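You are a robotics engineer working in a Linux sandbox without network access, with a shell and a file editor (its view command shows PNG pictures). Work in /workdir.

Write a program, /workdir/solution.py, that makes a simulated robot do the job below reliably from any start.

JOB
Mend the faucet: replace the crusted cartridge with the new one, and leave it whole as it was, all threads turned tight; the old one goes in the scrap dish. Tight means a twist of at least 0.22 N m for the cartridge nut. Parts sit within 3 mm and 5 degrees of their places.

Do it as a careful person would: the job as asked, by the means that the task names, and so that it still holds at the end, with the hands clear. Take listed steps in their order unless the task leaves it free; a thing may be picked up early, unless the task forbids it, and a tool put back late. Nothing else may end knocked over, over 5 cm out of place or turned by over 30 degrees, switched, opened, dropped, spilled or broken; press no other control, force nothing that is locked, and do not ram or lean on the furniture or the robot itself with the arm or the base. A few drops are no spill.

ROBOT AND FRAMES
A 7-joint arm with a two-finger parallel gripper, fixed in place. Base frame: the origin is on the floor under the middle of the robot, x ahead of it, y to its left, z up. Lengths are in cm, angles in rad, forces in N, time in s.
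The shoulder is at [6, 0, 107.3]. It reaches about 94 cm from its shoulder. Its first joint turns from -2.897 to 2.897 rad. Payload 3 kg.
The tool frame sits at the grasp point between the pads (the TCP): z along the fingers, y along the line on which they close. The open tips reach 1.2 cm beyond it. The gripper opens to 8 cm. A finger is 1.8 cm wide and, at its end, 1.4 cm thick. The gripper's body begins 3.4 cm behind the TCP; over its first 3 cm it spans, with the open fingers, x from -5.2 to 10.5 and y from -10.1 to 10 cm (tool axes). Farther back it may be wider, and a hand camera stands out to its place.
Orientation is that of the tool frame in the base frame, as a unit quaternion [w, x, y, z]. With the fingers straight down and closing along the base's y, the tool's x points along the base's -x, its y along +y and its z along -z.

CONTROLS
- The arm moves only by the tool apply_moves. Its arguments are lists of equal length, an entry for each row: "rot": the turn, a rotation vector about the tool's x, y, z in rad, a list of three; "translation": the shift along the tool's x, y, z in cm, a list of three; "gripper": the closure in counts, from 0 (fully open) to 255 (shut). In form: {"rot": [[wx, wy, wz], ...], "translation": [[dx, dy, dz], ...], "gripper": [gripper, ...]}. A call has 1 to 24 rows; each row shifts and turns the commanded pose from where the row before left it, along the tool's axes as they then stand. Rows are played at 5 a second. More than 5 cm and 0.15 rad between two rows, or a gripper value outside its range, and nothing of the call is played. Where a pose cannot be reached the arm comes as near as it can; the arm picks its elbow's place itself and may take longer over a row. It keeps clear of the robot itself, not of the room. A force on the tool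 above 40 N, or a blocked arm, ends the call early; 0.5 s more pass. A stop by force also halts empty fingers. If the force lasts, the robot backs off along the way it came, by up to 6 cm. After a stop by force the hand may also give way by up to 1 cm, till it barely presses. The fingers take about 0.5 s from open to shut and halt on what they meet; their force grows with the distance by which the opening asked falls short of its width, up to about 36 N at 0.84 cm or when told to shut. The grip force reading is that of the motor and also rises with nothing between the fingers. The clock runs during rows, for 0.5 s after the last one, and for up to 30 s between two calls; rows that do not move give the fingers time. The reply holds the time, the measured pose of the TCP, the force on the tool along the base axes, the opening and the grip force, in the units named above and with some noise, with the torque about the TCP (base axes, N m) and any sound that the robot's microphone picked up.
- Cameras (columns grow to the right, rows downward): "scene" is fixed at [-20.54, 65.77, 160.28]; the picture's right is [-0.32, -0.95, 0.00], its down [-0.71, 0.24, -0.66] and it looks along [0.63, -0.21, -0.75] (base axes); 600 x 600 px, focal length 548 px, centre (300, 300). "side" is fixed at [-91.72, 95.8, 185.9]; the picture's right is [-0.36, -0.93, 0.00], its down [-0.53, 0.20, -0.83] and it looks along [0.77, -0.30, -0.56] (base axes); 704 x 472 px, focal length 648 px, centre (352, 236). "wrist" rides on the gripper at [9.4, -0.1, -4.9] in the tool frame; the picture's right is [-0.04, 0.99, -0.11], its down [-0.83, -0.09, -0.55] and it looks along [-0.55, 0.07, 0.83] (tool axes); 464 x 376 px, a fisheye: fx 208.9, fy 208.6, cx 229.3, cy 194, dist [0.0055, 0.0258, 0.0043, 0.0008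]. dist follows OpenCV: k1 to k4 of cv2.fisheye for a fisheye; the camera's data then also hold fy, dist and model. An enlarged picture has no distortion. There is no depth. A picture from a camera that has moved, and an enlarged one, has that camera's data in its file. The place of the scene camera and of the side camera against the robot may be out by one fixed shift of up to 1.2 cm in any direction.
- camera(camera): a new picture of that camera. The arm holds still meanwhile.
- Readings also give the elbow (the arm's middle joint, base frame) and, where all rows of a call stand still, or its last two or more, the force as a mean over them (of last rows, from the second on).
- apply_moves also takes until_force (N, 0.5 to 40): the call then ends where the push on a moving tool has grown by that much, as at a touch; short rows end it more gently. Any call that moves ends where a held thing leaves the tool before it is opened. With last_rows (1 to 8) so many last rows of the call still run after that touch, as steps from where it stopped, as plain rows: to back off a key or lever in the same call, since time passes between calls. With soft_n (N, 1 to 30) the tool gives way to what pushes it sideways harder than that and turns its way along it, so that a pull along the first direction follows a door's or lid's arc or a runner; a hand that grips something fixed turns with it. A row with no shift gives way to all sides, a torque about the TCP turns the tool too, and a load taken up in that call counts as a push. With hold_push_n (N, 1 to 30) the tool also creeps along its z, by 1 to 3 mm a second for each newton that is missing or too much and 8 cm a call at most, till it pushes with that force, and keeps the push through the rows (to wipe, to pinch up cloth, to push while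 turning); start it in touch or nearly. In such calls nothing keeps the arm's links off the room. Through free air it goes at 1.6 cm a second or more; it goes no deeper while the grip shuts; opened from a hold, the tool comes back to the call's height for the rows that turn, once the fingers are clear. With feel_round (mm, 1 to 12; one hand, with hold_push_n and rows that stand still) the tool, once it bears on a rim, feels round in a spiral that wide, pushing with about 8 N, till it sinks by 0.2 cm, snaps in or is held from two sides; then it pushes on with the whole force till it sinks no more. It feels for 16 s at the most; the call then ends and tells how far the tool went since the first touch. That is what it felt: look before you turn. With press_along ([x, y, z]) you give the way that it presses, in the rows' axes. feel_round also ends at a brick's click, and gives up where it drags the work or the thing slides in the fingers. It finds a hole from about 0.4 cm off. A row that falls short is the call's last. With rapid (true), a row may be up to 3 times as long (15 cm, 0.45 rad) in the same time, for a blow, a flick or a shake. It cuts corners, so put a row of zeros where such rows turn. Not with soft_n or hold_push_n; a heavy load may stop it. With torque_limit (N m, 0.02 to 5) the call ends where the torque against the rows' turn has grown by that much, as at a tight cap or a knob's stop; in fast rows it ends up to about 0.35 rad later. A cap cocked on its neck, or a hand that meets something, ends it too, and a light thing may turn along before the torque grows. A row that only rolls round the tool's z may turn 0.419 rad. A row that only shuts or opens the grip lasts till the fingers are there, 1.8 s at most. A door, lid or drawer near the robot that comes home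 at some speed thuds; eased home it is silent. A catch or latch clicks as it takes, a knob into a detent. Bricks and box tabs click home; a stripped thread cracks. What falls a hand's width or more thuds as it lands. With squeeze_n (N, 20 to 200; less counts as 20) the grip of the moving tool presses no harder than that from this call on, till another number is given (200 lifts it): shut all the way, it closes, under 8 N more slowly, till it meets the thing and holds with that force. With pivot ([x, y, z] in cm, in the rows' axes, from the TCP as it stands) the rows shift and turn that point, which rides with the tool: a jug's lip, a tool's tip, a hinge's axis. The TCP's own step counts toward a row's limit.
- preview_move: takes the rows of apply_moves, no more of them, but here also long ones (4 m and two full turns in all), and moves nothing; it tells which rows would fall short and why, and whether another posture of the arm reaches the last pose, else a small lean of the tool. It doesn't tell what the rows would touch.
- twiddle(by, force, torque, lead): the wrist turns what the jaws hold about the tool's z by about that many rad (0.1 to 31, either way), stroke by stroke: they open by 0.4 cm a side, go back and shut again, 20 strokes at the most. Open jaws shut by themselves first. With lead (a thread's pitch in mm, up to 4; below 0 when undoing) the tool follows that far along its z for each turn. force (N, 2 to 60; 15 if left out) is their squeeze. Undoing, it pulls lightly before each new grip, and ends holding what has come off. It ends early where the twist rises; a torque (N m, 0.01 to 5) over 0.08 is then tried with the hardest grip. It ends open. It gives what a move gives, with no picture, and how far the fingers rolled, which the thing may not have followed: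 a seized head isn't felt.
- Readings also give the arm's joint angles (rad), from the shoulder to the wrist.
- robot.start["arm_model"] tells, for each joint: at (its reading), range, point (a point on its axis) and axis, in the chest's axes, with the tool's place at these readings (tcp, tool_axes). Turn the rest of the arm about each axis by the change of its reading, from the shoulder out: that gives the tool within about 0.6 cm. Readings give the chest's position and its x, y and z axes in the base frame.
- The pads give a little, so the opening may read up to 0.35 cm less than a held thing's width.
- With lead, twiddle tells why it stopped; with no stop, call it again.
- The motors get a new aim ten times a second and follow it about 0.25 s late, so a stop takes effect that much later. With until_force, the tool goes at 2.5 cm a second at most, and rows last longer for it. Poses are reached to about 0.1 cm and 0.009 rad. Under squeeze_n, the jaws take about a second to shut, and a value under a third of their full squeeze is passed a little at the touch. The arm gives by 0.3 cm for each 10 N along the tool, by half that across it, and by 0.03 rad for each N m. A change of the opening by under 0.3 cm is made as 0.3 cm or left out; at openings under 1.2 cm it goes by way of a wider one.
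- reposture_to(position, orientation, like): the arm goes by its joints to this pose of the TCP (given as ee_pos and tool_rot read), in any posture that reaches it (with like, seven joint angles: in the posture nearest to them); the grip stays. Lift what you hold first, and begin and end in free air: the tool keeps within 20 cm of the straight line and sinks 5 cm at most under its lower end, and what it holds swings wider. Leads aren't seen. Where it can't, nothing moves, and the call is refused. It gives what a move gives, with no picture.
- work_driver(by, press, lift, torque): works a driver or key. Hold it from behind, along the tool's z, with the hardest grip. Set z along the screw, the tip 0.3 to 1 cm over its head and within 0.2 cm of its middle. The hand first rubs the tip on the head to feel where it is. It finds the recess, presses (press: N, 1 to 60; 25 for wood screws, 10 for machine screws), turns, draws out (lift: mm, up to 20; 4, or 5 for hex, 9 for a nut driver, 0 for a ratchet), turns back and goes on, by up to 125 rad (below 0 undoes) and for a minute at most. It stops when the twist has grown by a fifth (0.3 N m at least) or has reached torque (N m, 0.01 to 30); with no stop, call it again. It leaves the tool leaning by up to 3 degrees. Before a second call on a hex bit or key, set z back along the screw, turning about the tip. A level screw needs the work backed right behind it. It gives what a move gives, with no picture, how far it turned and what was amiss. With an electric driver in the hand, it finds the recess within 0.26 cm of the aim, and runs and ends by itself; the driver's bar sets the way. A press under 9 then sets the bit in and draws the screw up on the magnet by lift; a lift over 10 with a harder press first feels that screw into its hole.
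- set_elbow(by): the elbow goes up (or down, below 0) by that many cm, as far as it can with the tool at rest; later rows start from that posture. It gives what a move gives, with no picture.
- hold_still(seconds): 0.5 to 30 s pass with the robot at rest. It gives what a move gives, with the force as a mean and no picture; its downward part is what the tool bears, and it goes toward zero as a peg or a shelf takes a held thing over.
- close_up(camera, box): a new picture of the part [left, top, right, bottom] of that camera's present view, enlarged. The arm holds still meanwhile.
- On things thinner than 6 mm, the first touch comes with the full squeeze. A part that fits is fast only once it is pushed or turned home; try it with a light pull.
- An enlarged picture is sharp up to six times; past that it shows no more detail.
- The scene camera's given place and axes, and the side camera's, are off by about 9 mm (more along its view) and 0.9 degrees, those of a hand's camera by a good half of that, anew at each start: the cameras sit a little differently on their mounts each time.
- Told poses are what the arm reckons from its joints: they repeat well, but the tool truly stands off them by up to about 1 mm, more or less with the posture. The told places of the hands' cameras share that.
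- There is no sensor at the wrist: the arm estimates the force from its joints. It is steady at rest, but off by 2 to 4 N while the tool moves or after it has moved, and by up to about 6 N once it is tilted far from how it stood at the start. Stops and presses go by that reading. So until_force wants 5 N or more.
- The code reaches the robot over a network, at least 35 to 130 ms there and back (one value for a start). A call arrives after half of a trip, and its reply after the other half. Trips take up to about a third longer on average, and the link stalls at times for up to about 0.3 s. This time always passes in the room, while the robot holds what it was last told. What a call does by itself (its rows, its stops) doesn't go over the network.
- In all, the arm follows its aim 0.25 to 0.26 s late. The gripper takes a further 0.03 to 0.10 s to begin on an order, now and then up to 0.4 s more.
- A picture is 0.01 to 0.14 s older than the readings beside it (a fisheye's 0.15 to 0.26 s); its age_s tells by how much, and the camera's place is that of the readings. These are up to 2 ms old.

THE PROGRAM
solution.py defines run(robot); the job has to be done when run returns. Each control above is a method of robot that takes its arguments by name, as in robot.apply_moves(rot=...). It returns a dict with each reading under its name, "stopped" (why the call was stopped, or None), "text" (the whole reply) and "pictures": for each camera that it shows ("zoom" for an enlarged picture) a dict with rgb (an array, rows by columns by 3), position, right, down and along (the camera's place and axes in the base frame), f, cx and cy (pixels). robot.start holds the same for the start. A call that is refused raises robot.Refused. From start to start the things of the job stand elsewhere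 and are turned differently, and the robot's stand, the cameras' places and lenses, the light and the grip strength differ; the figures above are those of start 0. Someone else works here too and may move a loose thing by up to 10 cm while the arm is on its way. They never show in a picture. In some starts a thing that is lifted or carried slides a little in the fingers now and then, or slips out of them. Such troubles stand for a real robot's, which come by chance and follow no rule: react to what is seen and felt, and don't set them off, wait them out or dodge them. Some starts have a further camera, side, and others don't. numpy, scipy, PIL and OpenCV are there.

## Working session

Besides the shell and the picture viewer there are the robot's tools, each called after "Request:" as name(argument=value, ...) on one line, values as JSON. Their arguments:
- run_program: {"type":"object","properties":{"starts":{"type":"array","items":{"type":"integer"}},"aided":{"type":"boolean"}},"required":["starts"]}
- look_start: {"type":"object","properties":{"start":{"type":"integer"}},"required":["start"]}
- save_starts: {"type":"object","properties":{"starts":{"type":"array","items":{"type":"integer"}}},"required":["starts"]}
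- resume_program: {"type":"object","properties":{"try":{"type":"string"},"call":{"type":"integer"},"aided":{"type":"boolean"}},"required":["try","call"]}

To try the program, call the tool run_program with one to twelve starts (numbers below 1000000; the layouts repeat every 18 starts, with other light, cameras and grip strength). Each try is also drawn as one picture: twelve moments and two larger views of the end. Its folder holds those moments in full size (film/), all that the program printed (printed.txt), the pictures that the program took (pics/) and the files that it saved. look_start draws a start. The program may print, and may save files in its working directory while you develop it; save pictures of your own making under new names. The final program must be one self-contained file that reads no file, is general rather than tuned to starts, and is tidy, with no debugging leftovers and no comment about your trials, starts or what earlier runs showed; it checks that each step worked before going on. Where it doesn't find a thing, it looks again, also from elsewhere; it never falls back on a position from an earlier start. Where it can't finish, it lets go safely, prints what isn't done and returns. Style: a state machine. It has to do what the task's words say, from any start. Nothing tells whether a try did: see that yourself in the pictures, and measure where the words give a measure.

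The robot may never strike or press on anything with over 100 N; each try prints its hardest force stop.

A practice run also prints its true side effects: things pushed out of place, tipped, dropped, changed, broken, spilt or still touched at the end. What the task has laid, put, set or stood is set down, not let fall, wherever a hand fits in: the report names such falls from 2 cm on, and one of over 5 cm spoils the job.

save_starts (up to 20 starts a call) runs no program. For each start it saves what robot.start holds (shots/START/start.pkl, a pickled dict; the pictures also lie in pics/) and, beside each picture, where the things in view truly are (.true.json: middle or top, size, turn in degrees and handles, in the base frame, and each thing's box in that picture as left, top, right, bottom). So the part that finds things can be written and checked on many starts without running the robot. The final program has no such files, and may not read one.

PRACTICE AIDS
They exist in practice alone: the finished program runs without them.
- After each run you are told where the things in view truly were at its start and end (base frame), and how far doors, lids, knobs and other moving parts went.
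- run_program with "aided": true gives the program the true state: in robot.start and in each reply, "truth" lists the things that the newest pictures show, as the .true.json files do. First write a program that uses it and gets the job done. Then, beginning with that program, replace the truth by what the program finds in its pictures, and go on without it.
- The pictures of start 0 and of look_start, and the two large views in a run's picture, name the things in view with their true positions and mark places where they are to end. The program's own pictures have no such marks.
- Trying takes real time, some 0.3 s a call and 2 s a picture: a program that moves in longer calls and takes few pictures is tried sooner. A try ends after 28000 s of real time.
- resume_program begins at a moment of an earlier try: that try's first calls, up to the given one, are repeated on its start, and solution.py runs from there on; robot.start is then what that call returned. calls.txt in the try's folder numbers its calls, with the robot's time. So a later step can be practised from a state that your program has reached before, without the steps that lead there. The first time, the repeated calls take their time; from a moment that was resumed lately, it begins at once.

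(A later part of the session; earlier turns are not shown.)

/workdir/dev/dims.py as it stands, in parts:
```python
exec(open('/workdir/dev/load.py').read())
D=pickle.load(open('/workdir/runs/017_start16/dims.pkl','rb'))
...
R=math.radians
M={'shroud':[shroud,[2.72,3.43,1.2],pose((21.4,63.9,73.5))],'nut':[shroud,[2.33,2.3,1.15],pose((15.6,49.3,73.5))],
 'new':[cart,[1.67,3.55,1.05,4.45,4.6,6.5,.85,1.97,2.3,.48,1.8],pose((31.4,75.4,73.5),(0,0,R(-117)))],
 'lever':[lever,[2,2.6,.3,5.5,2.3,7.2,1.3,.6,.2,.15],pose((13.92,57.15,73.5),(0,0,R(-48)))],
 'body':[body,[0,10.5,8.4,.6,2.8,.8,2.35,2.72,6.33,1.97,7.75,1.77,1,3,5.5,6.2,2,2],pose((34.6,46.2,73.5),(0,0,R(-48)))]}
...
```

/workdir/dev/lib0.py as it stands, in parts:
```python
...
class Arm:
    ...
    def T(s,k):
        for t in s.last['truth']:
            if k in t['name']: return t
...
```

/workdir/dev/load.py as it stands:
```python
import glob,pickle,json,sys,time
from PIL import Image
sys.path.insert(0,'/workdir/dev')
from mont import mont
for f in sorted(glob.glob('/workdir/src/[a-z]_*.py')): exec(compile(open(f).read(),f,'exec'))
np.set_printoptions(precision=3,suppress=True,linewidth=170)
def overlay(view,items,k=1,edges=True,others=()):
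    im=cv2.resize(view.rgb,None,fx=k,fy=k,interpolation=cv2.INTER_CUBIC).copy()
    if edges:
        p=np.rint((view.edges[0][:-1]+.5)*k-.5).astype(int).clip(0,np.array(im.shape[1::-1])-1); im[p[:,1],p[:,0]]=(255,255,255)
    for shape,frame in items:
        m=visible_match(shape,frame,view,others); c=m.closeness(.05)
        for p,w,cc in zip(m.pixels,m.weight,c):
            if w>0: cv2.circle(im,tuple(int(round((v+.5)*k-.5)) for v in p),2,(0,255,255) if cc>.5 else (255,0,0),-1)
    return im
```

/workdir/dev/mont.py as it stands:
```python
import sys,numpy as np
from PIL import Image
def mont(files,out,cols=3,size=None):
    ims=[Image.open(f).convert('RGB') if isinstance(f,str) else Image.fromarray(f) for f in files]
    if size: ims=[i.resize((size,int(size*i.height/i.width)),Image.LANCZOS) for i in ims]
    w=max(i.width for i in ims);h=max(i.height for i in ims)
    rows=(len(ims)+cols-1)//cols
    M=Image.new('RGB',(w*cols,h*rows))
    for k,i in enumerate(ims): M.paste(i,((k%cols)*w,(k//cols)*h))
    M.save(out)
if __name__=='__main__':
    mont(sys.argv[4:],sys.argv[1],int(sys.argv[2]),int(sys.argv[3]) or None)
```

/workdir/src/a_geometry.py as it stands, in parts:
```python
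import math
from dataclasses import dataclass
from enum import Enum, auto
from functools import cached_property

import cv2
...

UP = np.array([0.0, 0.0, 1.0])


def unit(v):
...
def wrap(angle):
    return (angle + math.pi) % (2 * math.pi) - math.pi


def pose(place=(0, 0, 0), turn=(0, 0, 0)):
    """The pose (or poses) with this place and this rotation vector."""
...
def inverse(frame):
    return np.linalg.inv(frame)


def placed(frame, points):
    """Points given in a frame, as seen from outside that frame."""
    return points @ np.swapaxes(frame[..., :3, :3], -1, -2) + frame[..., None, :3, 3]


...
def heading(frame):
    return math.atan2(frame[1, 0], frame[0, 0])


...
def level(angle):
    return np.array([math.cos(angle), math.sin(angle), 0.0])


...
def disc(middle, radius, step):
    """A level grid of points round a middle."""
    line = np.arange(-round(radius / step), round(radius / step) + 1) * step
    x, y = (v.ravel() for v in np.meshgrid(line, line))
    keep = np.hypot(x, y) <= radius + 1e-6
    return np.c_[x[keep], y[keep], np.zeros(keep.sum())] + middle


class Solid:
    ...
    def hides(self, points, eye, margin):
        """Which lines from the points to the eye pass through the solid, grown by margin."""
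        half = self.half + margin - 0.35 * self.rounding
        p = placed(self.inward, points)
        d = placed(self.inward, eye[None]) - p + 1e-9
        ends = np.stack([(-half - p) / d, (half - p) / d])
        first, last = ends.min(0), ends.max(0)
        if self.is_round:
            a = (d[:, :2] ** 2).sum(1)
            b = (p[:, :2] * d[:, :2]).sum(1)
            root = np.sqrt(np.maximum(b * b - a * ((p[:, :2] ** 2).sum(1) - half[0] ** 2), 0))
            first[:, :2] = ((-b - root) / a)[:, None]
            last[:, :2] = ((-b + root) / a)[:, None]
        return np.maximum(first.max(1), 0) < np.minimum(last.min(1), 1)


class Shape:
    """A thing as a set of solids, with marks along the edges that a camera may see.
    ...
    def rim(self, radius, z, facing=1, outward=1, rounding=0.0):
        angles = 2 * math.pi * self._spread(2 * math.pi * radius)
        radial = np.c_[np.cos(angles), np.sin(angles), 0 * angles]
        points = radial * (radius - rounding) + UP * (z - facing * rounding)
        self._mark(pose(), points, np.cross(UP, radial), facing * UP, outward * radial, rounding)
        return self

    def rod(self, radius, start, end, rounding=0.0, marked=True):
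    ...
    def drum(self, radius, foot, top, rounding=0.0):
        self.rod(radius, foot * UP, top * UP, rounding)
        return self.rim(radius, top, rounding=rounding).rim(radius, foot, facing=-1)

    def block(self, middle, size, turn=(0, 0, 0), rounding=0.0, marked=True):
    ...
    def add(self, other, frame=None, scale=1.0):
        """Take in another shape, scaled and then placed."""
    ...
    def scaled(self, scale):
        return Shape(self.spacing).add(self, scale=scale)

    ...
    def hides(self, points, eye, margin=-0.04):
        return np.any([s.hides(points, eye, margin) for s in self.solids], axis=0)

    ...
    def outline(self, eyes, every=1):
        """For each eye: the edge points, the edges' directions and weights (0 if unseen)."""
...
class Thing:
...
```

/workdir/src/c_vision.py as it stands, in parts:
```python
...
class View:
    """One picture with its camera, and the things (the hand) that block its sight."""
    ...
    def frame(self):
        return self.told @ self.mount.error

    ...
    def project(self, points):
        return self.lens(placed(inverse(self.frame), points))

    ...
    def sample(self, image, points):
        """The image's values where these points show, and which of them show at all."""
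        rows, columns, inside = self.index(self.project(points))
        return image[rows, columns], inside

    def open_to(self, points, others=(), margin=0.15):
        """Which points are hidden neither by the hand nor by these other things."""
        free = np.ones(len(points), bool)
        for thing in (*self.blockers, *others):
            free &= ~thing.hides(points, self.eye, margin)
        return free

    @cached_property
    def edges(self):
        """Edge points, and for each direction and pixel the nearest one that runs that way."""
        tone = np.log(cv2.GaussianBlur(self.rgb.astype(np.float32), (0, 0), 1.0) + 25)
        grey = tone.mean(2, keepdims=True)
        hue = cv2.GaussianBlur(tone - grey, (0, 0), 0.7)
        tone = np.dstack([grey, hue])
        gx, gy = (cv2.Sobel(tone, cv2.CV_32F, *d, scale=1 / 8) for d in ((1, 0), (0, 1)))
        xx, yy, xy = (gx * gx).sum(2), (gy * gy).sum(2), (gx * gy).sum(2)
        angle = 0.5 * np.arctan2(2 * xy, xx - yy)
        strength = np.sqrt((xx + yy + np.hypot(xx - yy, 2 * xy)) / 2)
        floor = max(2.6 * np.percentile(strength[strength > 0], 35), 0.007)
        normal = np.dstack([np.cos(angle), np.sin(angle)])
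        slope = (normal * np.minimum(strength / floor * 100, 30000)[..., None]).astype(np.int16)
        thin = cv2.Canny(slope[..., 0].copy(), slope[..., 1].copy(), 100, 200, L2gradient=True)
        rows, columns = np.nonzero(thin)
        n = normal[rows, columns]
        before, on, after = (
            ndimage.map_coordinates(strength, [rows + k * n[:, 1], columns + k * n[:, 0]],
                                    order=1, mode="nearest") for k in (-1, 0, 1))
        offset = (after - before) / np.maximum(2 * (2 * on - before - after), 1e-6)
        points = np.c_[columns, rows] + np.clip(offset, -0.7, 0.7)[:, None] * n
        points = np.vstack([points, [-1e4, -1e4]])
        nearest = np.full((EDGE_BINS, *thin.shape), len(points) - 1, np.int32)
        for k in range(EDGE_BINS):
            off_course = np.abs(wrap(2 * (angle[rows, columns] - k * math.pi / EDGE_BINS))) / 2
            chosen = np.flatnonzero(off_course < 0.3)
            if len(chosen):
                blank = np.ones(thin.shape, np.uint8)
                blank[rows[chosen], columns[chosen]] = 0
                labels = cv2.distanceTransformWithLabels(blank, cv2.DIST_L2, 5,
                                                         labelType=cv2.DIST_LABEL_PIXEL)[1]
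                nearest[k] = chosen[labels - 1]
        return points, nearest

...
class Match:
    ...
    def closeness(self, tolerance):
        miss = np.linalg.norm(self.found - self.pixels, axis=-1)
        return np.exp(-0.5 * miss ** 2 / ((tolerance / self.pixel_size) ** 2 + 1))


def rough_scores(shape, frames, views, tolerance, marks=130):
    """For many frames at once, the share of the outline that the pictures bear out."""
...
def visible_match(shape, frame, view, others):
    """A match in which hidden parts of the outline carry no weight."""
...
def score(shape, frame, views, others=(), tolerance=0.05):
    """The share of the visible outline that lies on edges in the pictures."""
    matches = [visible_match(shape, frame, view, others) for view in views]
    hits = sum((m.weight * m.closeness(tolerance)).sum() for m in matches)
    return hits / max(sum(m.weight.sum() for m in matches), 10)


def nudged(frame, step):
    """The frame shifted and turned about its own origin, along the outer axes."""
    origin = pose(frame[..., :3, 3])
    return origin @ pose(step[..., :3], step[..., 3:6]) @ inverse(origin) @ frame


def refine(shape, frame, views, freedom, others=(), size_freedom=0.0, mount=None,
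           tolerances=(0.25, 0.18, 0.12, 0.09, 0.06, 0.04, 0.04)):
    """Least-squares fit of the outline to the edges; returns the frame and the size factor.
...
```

View /workdir/dev/m0.png

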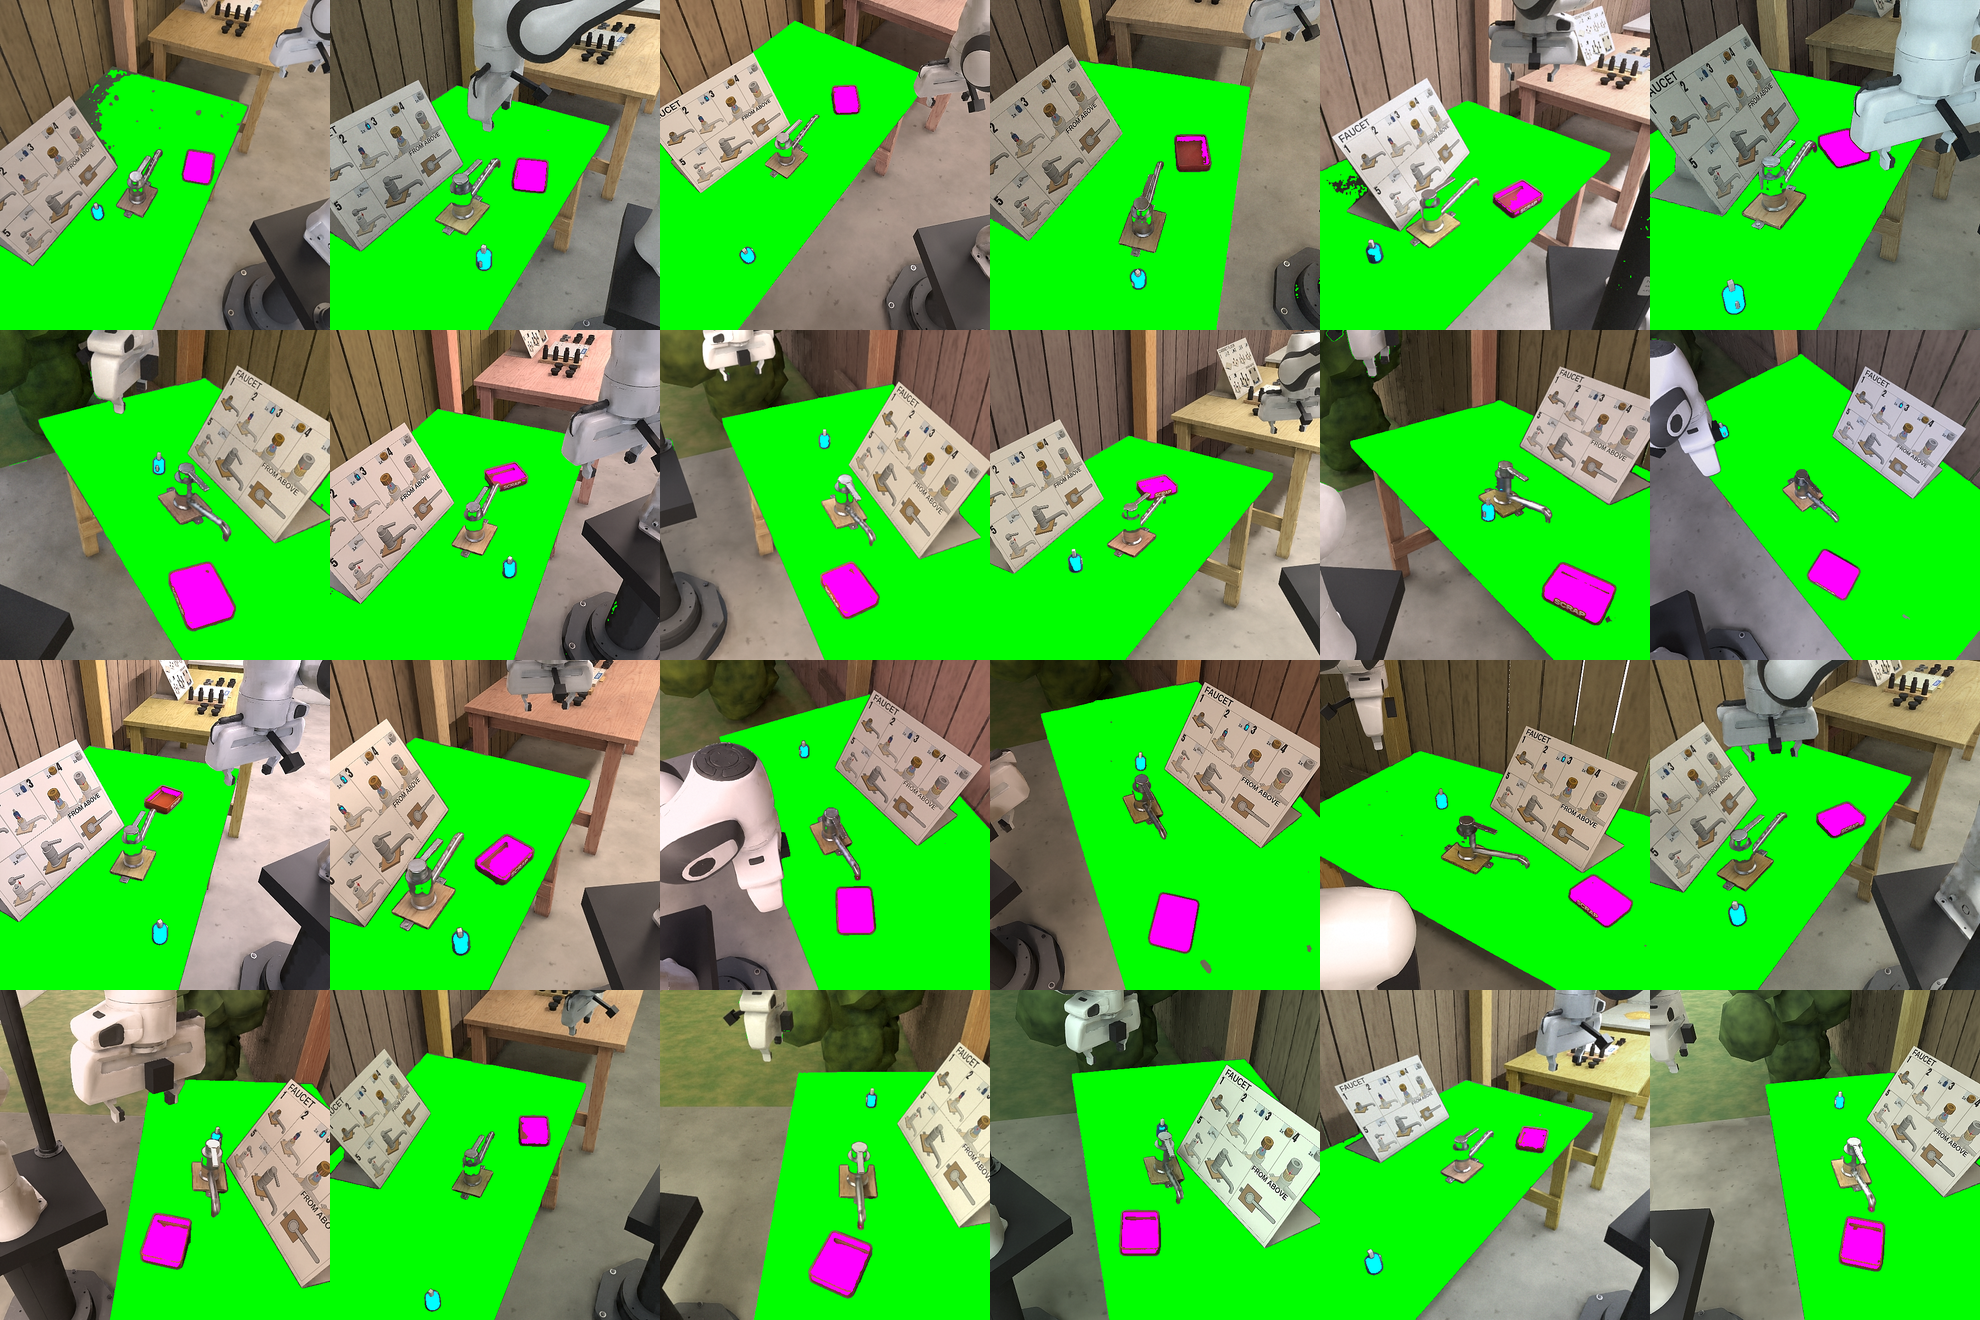

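```bash
cd /workdir && python3 - <<'EOF'
s=open('src/c_vision.py').read()
s=s.replace('''        before, on, after = (
            ndimage.map_coordinates(strength, [rows + k * n[:, 1], columns + k * n[:, 0]],
                                    order=1, mode="nearest") for k in (-1, 0, 1))
''','''        far_before, before, on, after, far_after = (
            ndimage.map_coordinates(strength, [rows + k * n[:, 1], columns + k * n[:, 0]],
                                    order=1, mode="nearest") for k in (-4, -1, 0, 1, 4))
        crisp = np.minimum(far_before, far_after) < 0.55 * on
''')
s=s.replace("chosen = np.flatnonzero(off_course < 0.3)","chosen = np.flatnonzero(crisp & (off_course < 0.3))")
s=s.replace('''    @cached_property
    def edges(self):''','''    @cached_property
    def tint(self):
        """How much redder and how much bluer than the green bench each pixel is."""
        tone = np.log(cv2.GaussianBlur(self.rgb.astype(np.float32), (0, 0), 1.2) + 8)
        tint = tone[..., [0, 2]] - tone[..., 1:2]
        steps = np.arange(-0.6, 0.07, 0.02)
        pixels = tint.reshape(-1, 2)
        counts = np.histogramdd(pixels, [steps] * 2, weights=np.clip(-pixels.sum(1), 0, 0.3) ** 2)
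        counts = ndimage.gaussian_filter(counts[0], 1)
        return tint - steps[list(np.unravel_index(counts.argmax(), counts.shape))] - 0.01

    @cached_property
    def colours(self):
        """Masks of the pixels that look like the bench, like anything else, red, or blue."""
        redder, bluer = self.tint[..., 0], self.tint[..., 1]
        bench = np.hypot(redder, bluer) < 0.11
        return {"bench": bench, "other": ~bench, "red": redder > 0.7,
                "warm": (redder > 0.15) & (bluer < 0.5 * redder),
                "blue": (bluer > 0.35) & (redder < 0)}

    @cached_property
    def edges(self):''')
open('src/c_vision.py','w').write(s)
s=open('dev/load.py').read()
s=s.replace("view.edges[0][:-1]+.5","view.edges[0][np.unique(view.edges[1])]+.5")
open('dev/load.py','w').write(s)
EOF
cat > dev/fit2.py <<'EOF'
__name__='x'
exec(open('/workdir/dev/dims.py').read())
f,d,F=M['shroud']
F,_=refine(f(d).scaled(S),F,V['shroud'],(.05,.05,0,0,0,0),mount=mount,tolerances=(.6,.5,.4,.3,.2,.15,.1,.06,.04))
def leaf(d):
    a=d[2]/20
    return Shape(1).block((0,d[1]/2*math.cos(a),d[1]/2*math.sin(a)),(d[0],d[1],.2),(a,0,0)).block((0,d[3]/2,.1),(d[0],d[3],.2))
def dish(d):
    s=Shape(.5)
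    for k in (1,-1):
        s.block((0,k*d[1]/2,d[2]/2),(d[0]-d[4],d[3],d[2])).block((k*d[0]/2,0,d[2]/2),(d[3],d[1]-d[4],d[2]))
    return s
def spout(d): return Shape(.3).rod(d[0],(2.6,0,d[1]),(9,0,d[2])).rod(d[3],(9,0,d[2]),(d[4],0,d[5])).rod(d[6],(d[7],0,d[8]),(d[7]+.1,0,d[9]))
def whole(): return Shape(.4).block((0,0,.39),(12,10,.78)).rim(3.05,1.32).drum(2.845,6.6,10.18).drum(2.1,10.5,13.2,.3).block((5.4,0,12.83),(7.9,1.4,.5),rounding=.15)
# scene cameras, seated on the true faucet
SV=[]
for s in (16,9,5,1,6,17,4,13):
    st=pickle.load(open(f'shots/{s}/start.pkl','rb')); T={}
    for f in glob.glob(f'shots/{s}/pics/*.true.json'):
        for t in json.load(open(f))['things']: T[t['name']]=t
    v=View(st['pictures']['scene']); k=T['faucet lever']['size'][0]/11.6
    F=pose((*T['faucet shroud']['centre'][:2],T['faucet scrap']['top'][2]-.4),(0,0,R(T['faucet lever']['yaw'])))
    G=F@pose(disc((0,0,0),3,.3)); G=G[rough_scores(whole().scaled(k),G,[v],.2).argmax()]
    G,_=refine(whole().scaled(k),G,[v],(1,1,0,0,0,.02)); SV.append((v,G,k))
def descend(fn,d,steps):
    for step,tol in steps:
        best=fn(d,tol,True)
        for i in range(len(d)):
            for sg in (1,-1):
                for n in range(3):
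                    e=list(d); e[i]+=sg*step; s=fn(e,tol)
                    if s>best+1e-3: best,d=s,e
                    else: break
    print(np.round(d,2).tolist(),best); return d
FB=pose((34.593,46.241,73.5),(0,0,R(-47.8)))
ds=descend(lambda d,t,_=0: np.mean([score(spout(d).scaled(k),G,[v],tolerance=t) for v,G,k in SV+[(v,FB,1) for v in V['wide']+V['body']]]),[1.05,3.5,5.3,.95,15.5,7,.85,17.5,6,4.5],((.4,.3),(.2,.2),(.1,.1),(.05,.1),(.05,.05)))
P={'l':pose((64.6,53.9,73.5),(0,0,R(-68)))@pose((0,-9.5,0)),'d':pose((62.2,20,73.5),(0,0,R(-68)))}
def mk(key,f,views):
    def fn(d,t,re=False):
        if re: P[key],_=refine(f(d),P[key],views,(.3,.3,0,0,0,.02),tolerances=(t,t))
        return score(f(d),P[key],views,tolerance=t)
    return fn
sv=SV[0][0]; sv.told=FB@inverse(SV[0][1])@sv.told
dl=descend(mk('l',leaf,V['wide']+[sv]),[41.7,29,22.7,19.1],((.5,.5),(.3,.3),(.2,.2),(.1,.1)))
dd=descend(mk('d',dish,V['dish']),[11.8,9.2,2.8,.4,1],((.2,.2),(.1,.1),(.05,.05),(.03,.05)))
def crop(v,G,k):
    u=(v.project(placed(G,np.array([[6,0,6.]])))[0]*3).astype(int); return overlay(v,[(whole().add(spout(ds)).scaled(k),G)],3,edges=False)[u[1]-230:u[1]+230,u[0]-230:u[0]+230]
mont([overlay(v,[(leaf(dl),P['l']),(spout(ds),FB)]) for v in V['wide'][:2]+[sv]]+[overlay(V['dish'][0],[(dish(dd),P['d'])]),overlay(V['shroud'][0],[])]+[crop(*x) for x in SV[:3]],'dev/a.png',4,464)
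EOF
time python3 dev/fit2.py
```

```text
[1.0, 3.5, 4.95, 0.95, 15.9, 7.0, 1.65, 17.5, 5.2, 4.9] 0.5195726735297866
[41.5, 30.0, 21.8, 19.4] 0.6355528606142921
[11.7, 9.18, 2.74, 0.23, 1.0] 0.6644269543240232
real	0m5.193s
user	0m4.878s
sys	0m0.444s
```

View /workdir/dev/a.png

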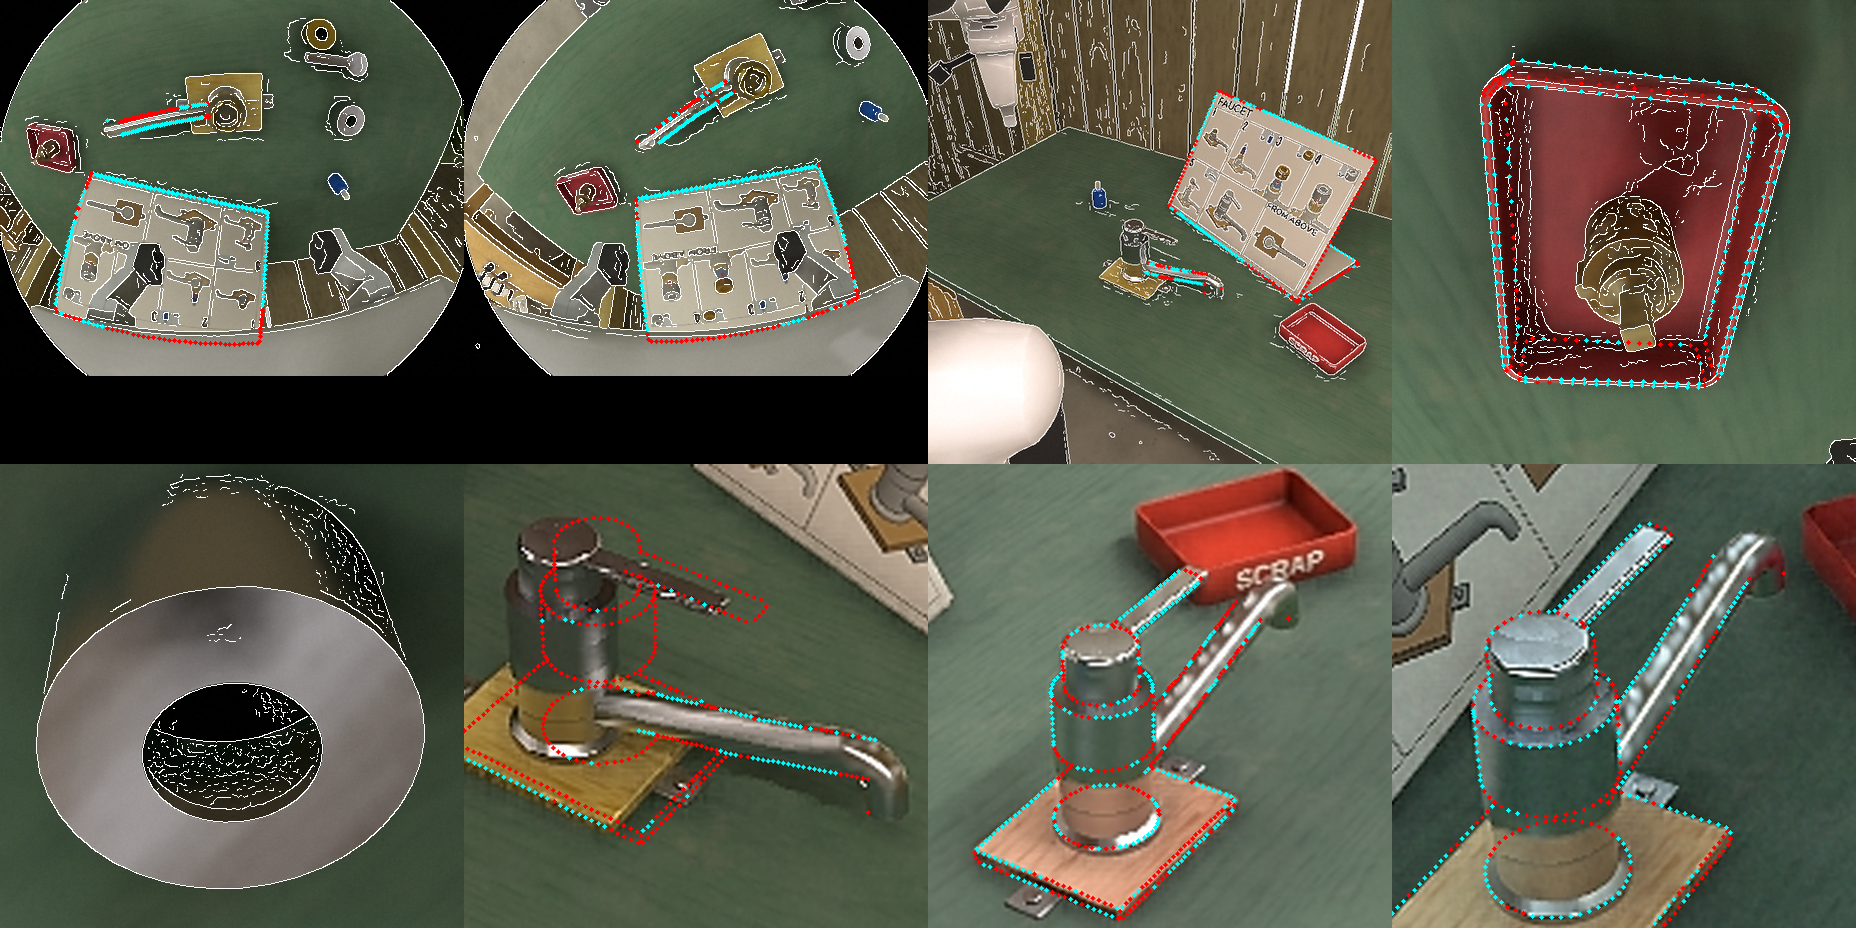

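```bash
cd /workdir && python3 - <<'EOF'
s=open('src/c_vision.py').read()
s=s.replace('''        far_before, before, on, after, far_after = (
            ndimage.map_coordinates(strength, [rows + k * n[:, 1], columns + k * n[:, 0]],
                                    order=1, mode="nearest") for k in (-4, -1, 0, 1, 4))
        crisp = np.minimum(far_before, far_after) < 0.55 * on
''','''        before, on, after = (
            ndimage.map_coordinates(strength, [rows + k * n[:, 1], columns + k * n[:, 0]],
                                    order=1, mode="nearest") for k in (-1, 0, 1))
''')
s=s.replace("chosen = np.flatnonzero(crisp & (off_course < 0.3))","chosen = np.flatnonzero(off_course < 0.3)")
s=s.replace('''        normal = np.dstack([np.cos(angle), np.sin(angle)])
''','''        grain = cv2.medianBlur(np.minimum(200 * strength / floor, 250).astype(np.uint8), 15)
        floor = floor * np.maximum(grain / 100, 1)
        normal = np.dstack([np.cos(angle), np.sin(angle)])
''')
s+='''def colour_share(points, frames, views, colour):
    """For each frame, the share of its points in view that show this colour."""
    hits, seen = np.zeros(len(frames)), np.zeros(len(frames))
    for start in range(0, len(frames), 5000):
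        batch = slice(start, start + 5000)
        for view in views:
            shows, inside = view.sample(view.colours[colour], placed(frames[batch], points))
            hits[batch] += (shows & inside).sum(-1)
            seen[batch] += inside.sum(-1)
    return hits / np.maximum(seen, 0.5 * len(points))


def belief(shape, frame, views, others=(), tolerance=0.05):
    """Like score, but the edges that the thing would cover must be missing as well."""
    thing, hits, total = Thing("", shape, frame), 0.0, 0.0
    for view in views:
        m = visible_match(shape, frame, view, others)
        hits += (m.weight * m.closeness(tolerance)).sum()
        total += m.weight.sum()
        for other in others:
            if thing.hides(other.skin, view.eye, 0.0).any():
                rest = [o for o in others if o is not other]
                m = visible_match(other.shape, other.frame, view, rest)
                covered = m.weight * thing.hides(placed(other.frame, m.edge), view.eye, -0.2)
                hits += (covered * (1 - m.closeness(tolerance / 2))).sum() / 2
                total += covered.sum() / 2
    return hits / max(total, 0.15 * len(shape.marks))


def spread_over(places, frames):
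    """Every one of these frames, shifted to every one of these places."""
    return (pose(places)[:, None] @ frames).reshape(-1, 4, 4)


def headings(count, span=2 * math.pi):
    return pose(turn=np.outer(np.arange(count) * span / count, UP))


def search(shape, guesses, views, spread, tolerance, others=(), final=0.05):
    """Let the likeliest guesses climb toward the edges; returns the best belief and frame.

    spread is about how far, in each of the six coordinates, the nearest guess may be off.
    """
    dice = np.random.default_rng(0)
    frames = guesses[np.argsort(-rough_scores(shape, guesses, views, tolerance, marks=70))[:64]]
    for keep, shrink in ((48, 1.0), (32, 0.8), (16, 0.6), (8, 0.4), (5, 0.3)):
        steps = dice.normal(size=(len(frames), 24, 6)) * spread * shrink * 0.7
        steps[:, 0] = 0
        brood = nudged(frames[:, None], steps)
        scores = rough_scores(shape, brood.reshape(-1, 4, 4), views, tolerance * shrink)
        scores = scores.reshape(len(frames), -1)
        frames = brood[np.arange(len(frames)), scores.argmax(1)][np.argsort(-scores.max(1))[:keep]]
    ladder = np.geomspace(max(0.6 * tolerance, final), final, 6)
    frames = [refine(shape, f, views, spread, others, tolerances=ladder)[0] for f in frames]
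    return max(((belief(shape, f, views, others, final), f) for f in frames), key=first)


'''
open('src/c_vision.py','w').write(s)
s=open('src/a_geometry.py').read()
s=s.replace("from functools import cached_property\n","from functools import cached_property, lru_cache\nfrom operator import itemgetter\n").replace("import math\n","import copy\nimport math\n")
s=s.replace("UP = np.array([0.0, 0.0, 1.0])\n","UP = np.array([0.0, 0.0, 1.0])\nfirst = itemgetter(0)\n")
s=s.replace("first, last = ends.min(0), ends.max(0)","enter, leave = ends.min(0), ends.max(0)").replace("first[:, :2]","enter[:, :2]").replace("last[:, :2]","leave[:, :2]").replace("np.maximum(first.max(1), 0) < np.minimum(last.min(1), 1)","np.maximum(enter.max(1), 0) < np.minimum(leave.min(1), 1)")
open('src/a_geometry.py','w').write(s)
EOF
cat > src/b_shapes.py <<'EOF'
# ------------------------------------------------------------------ shapes
# Each shape stands on its origin. The spout and the lever point along x, and a cartridge's
# key along -y. The faucet and its parts share one size factor, which is measured.

BOARD_TOP = 0.78
STEM_TOP = 12.4
DISH_FLOOR = 0.4
LEAFLET_LEAN = 1.09

BASE = (Shape(0.4)
        .block((0, 0, BOARD_TOP / 2), (12, 10, BOARD_TOP))
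        .block((7.06, 0, 0.1), (2.1, 2.25, 0.2)).block((-7.06, 0, 0.1), (2.1, 2.25, 0.2))
        .rod(3.05, BOARD_TOP * UP, 1.32 * UP, marked=False).rim(3.05, 1.32)
        .rod(2.56, 1.4 * UP, 5.3 * UP).rod(2.845, 5.7 * UP, 6.6 * UP)
        .rod(1.0, (2.6, 0, 3.5), (9, 0, 5.1)).rod(0.92, (9, 0, 5.1), (16, 0, 7.0))
        .rod(0.9, (17.4, 0, 4.2), (17.2, 0, 7.4), marked=False))
BODY = Shape(0.4).add(BASE).rim(2.845, 6.6).drum(2.04, 6.6, 8.06)
CARTRIDGE = (Shape(0.25).drum(1.735, 0, 3.78).rod(1.14, 3.78 * UP, 4.63 * UP).rim(1.14, 4.63)
             .block((0, 0, 5.74), (0.89, 0.89, 2.06), rounding=0.07)
             .block((0, -1.85, 2.49), (0.58, 0.42, 1.8), rounding=0.07))
NUT = Shape(0.3).drum(2.465, 0, 2.39).rim(1.22, 2.39, outward=-1)
SHROUD = Shape(0.3).drum(2.845, 0, 3.58).rim(1.33, 3.58, outward=-1)
LEVER = Shape(0.3).drum(2.1, 0, 2.7, 0.31).block((5.35, 0, 2.33), (7.9, 1.4, 0.5), rounding=0.16)
DISH = (Shape(0.5).block((0, 0, DISH_FLOOR / 2), (11, 8.4, DISH_FLOOR), marked=False)
        .block((0, 4.62, 1.37), (11, 0.25, 2.74)).block((0, -4.62, 1.37), (11, 0.25, 2.74))
        .block((6.0, 0, 1.37), (0.25, 8.2, 2.74)).block((-6.0, 0, 1.37), (0.25, 8.2, 2.74)))
LEAFLET_FACE = pose(turn=(LEAFLET_LEAN, 0, 0)) @ pose((0, 14.8, 0))
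LEAFLET = (Shape(1.0).add(Shape(1.0).block((0, 0, 0), (41.2, 29.6, 0.2)), LEAFLET_FACE)
           .block((0, 9.6, 0.1), (41.2, 19, 0.2), marked=False))


@dataclass(frozen=True)
class Hold:
    """Where a part can be pinched: how high, how wide, and at which turns about its axis."""
    height: float
    width: float
    turns: tuple = tuple(range(0, 360, 10))
    cost: float = 0.0


@dataclass(frozen=True)
class Kind:
    shape: Shape
    seat: float         # height of its foot over the bench when it is fitted
    entry: float        # how far over that it begins to fit closely
    rest: float         # how far over that it may stand until it is pushed or turned home
    is_round: bool
    holds: tuple


CARTRIDGE_KIND = Kind(CARTRIDGE, 5.61, 2.45, 0.3, False, (
    Hold(6.15, 0.89, (0, 90, 180, 270)),
    Hold(2.7, 3.47, (*range(40, 141, 10), *range(220, 321, 10)), cost=2),
    Hold(6.2, 1.1, cost=6)))
NUT_KIND = Kind(NUT, 7.32, 1.0, 0.6, True, (Hold(1.75, 5.0),))
SHROUD_KIND = Kind(SHROUD, 6.61, 3.1, 0.5, True, (Hold(2.3, 5.69), Hold(1.7, 5.69, cost=1)))
LEVER_KIND = Kind(LEVER, 10.48, 1.9, 0.6, False, (
    Hold(1.65, 4.2, (0, 180)),
    Hold(1.65, 4.2, cost=1),
    Hold(0.7, 4.2, cost=5)))
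FAUCET = (Shape(0.4).add(BASE).add(SHROUD, pose(SHROUD_KIND.seat * UP))
          .add(LEVER, pose(LEVER_KIND.seat * UP)))

# The hand, in the tool frame: palm, connector, camera with its stalk, and wrist.
PALM = (Shape(1.0).block((0, 0, -4.9), (4.4, 20.2, 3.0)).block((0, 0, -8.4), (6.2, 20.2, 4.0))
        .block((-4.0, 0, -8.7), (2.4, 9.0, 5.4))
        .block((10.3, 0, -6.3), (2.8, 3.0, 2.8), (0, -0.58, 0))
        .rod(0.7, (10.3, 0, -7.0), (3.0, 0, -11.5)).rod(5.5, -30 * UP, -11 * UP))


@lru_cache(maxsize=None)
def fingers(gap):
    shape = Shape(1.0)
    for side in (1, -1):
        shape.block((0, side * (gap / 2 + 0.7), 0.15), (1.8, 1.4, 2.1))
        shape.block((0, side * (gap / 2 + 1.7), -2.1), (2.0, 2.0, 2.6))
    return shape


EOF
cat > src/d_finding.py <<'EOF'
# ----------------------------------------------------------------- finding

BENCH_HEIGHTS = np.arange(66.0, 83.0, 4.0)


def likeliest(frames, shares, count):
    return frames[np.argsort(-shares)[:count]]


def find_faucet(views, places, spread):
    """The whole faucet: a wooden board with bare bench round it, and the right outline."""
    ring = np.array([level(a) for a in np.arange(16) * math.pi / 8])
    frames = pose(places)
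    shares = (colour_share(4.3 * ring + BOARD_TOP * UP, frames, views, "other")
              * colour_share(10 * ring, frames, views, "bench")
              - colour_share(3 * ring, frames, views, "red"))
    guesses = spread_over(likeliest(places, shares, 250), headings(36))
    return search(FAUCET.scaled(0.97), guesses, views, (0.8, 0.8, spread, 0, 0, 0.1), 0.6,
                  final=0.15)


def find_leaflet(views, middle, others):
    """The leaflet: a leaning sheet whose foot stands on bare bench."""
    across = np.linspace(-18, 18, 7)
    sheet = placed(LEAFLET_FACE, np.array([(x, y, 0) for x in across for y in (-12.5, 0)]))
    bare = np.array([(x, -2.5, 0) for x in (-24, *across, 24)] + [(-24, 1, 0), (24, 1, 0)])
    places = disc(middle, 50, 2.0)
    ring = np.array([4 * level(a) for a in np.arange(8) * math.pi / 4])
    on_border = np.abs(colour_share(ring, pose(places), views, "bench") - 0.5) < 0.3
    frames = spread_over(places[on_border], headings(60))
    frames = frames[((frames[:, :3, 3] - middle) * frames[:, :3, 1]).sum(1) > 0]
    shares = (colour_share(sheet, frames, views, "other")
              * colour_share(bare, frames, views, "bench"))
    return search(LEAFLET, likeliest(frames, shares, 1500), views, (1.5, 1.5, 0, 0, 0, 0.06), 1.2,
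                  others, final=0.3)


def find_dish(views, middle, radius, others):
    places = disc(middle, radius, 1.0)
    shares = colour_share(disc(1.5 * UP, 4.5, 1.5), pose(places), views, "red")
    if shares.max() < 0.3:
        return 0.0, None
    guesses = spread_over(likeliest(places, shares, 40), headings(18, math.pi))
    return search(DISH, guesses, views, (0.6, 0.6, 0, 0, 0, 0.1), 0.6, others, final=0.2)


def find_blue(views, middle, radius):
    """Roughly where the new cartridge is, by its colour."""
    places = disc(middle, radius, 0.7)
    shares = colour_share(disc(2 * UP, 1.2, 0.6), pose(places), views, "blue")
    return shares.max(), pose(places[shares.argmax()])


EOF
cat > dev/t1.py <<'EOF'
exec(open('/workdir/dev/load.py').read())
import os
for s in sorted(map(int,os.listdir('shots'))):
    st=pickle.load(open(f'shots/{s}/start.pkl','rb')); T={}
    for f in glob.glob(f'shots/{s}/pics/*.true.json'):
        for t in json.load(open(f))['things']: T[t['name']]=t
    y=math.radians(T['faucet lever']['yaw']); z=T['faucet scrap']['top'][2]-.4
    F=pose((*T['faucet shroud']['centre'][:2],z),(0,0,y)); t=time.time()
    v=View(st['pictures']['scene'])
    b,G=find_faucet([v],np.vstack([disc((6,0,h),90,1.2) for h in BENCH_HEIGHTS]),2)
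    print(s,round(b,2),(G[:3,3]-F[:3,3]).round(1),round(math.degrees(wrap(heading(G)-y))),round(time.time()-t,1))
EOF
python3 dev/t1.py
```

```text
0 0.61 [ 3.9  0.5 -0.2] 0 1.0
1 0.62 [-0.5  0.5  0.3] 0 0.9
2 0.63 [ 0.6  1.1 -2.4] 2 0.8
3 0.68 [-1.7 -0.4 -0.7] 1 0.9
4 0.61 [ 0.4  0.3 -1. ] 2 0.9
5 0.7 [0.1 0.6 0.2] 2 0.9
6 0.55 [ 0.7 -0.  -0.9] -1 0.9
7 0.63 [ 2.7 -0.8 -0.7] 1 0.8
8 0.64 [-1.8  1.1 -0.3] 0 0.9
9 0.61 [-0.7  0.4  3.1] 0 0.9
10 0.54 [ 1.4  3.5 -3.2] 0 0.9
11 0.61 [ 1.2  3.2 -2.7] 2 0.9
12 0.67 [-0.2  2.4 -0.3] 0 0.9
13 0.74 [ 1.2  0.2 -1.2] 1 0.9
14 0.62 [1.4 2.7 0.1] 1 0.9
15 0.65 [-2.3  2.6 -3. ] -1 0.9
16 0.68 [ 1.4 -1.9  1.1] -1 0.9
17 0.63 [ 3.1  0.6 -1. ] 1 0.9
22 0.73 [ 1.3  1.1 -0.3] 0 0.9
29 0.61 [ 0.1 -1.6 -4.7] 1 0.9
32 0.65 [ 1.8 -0.6  0.3] 0 0.9
40 0.66 [-3.4 -0.4 -0.8] 1 0.9
47 0.55 [ 4.2 -1.6 -3.6] 1 0.9
50 0.66 [-0.2  0.3  0.7] 0 0.9
58 0.62 [ 3.   0.8 -3.2] 2 0.9
68 0.58 [-1.  -1.6  1.8] -1 0.9
```

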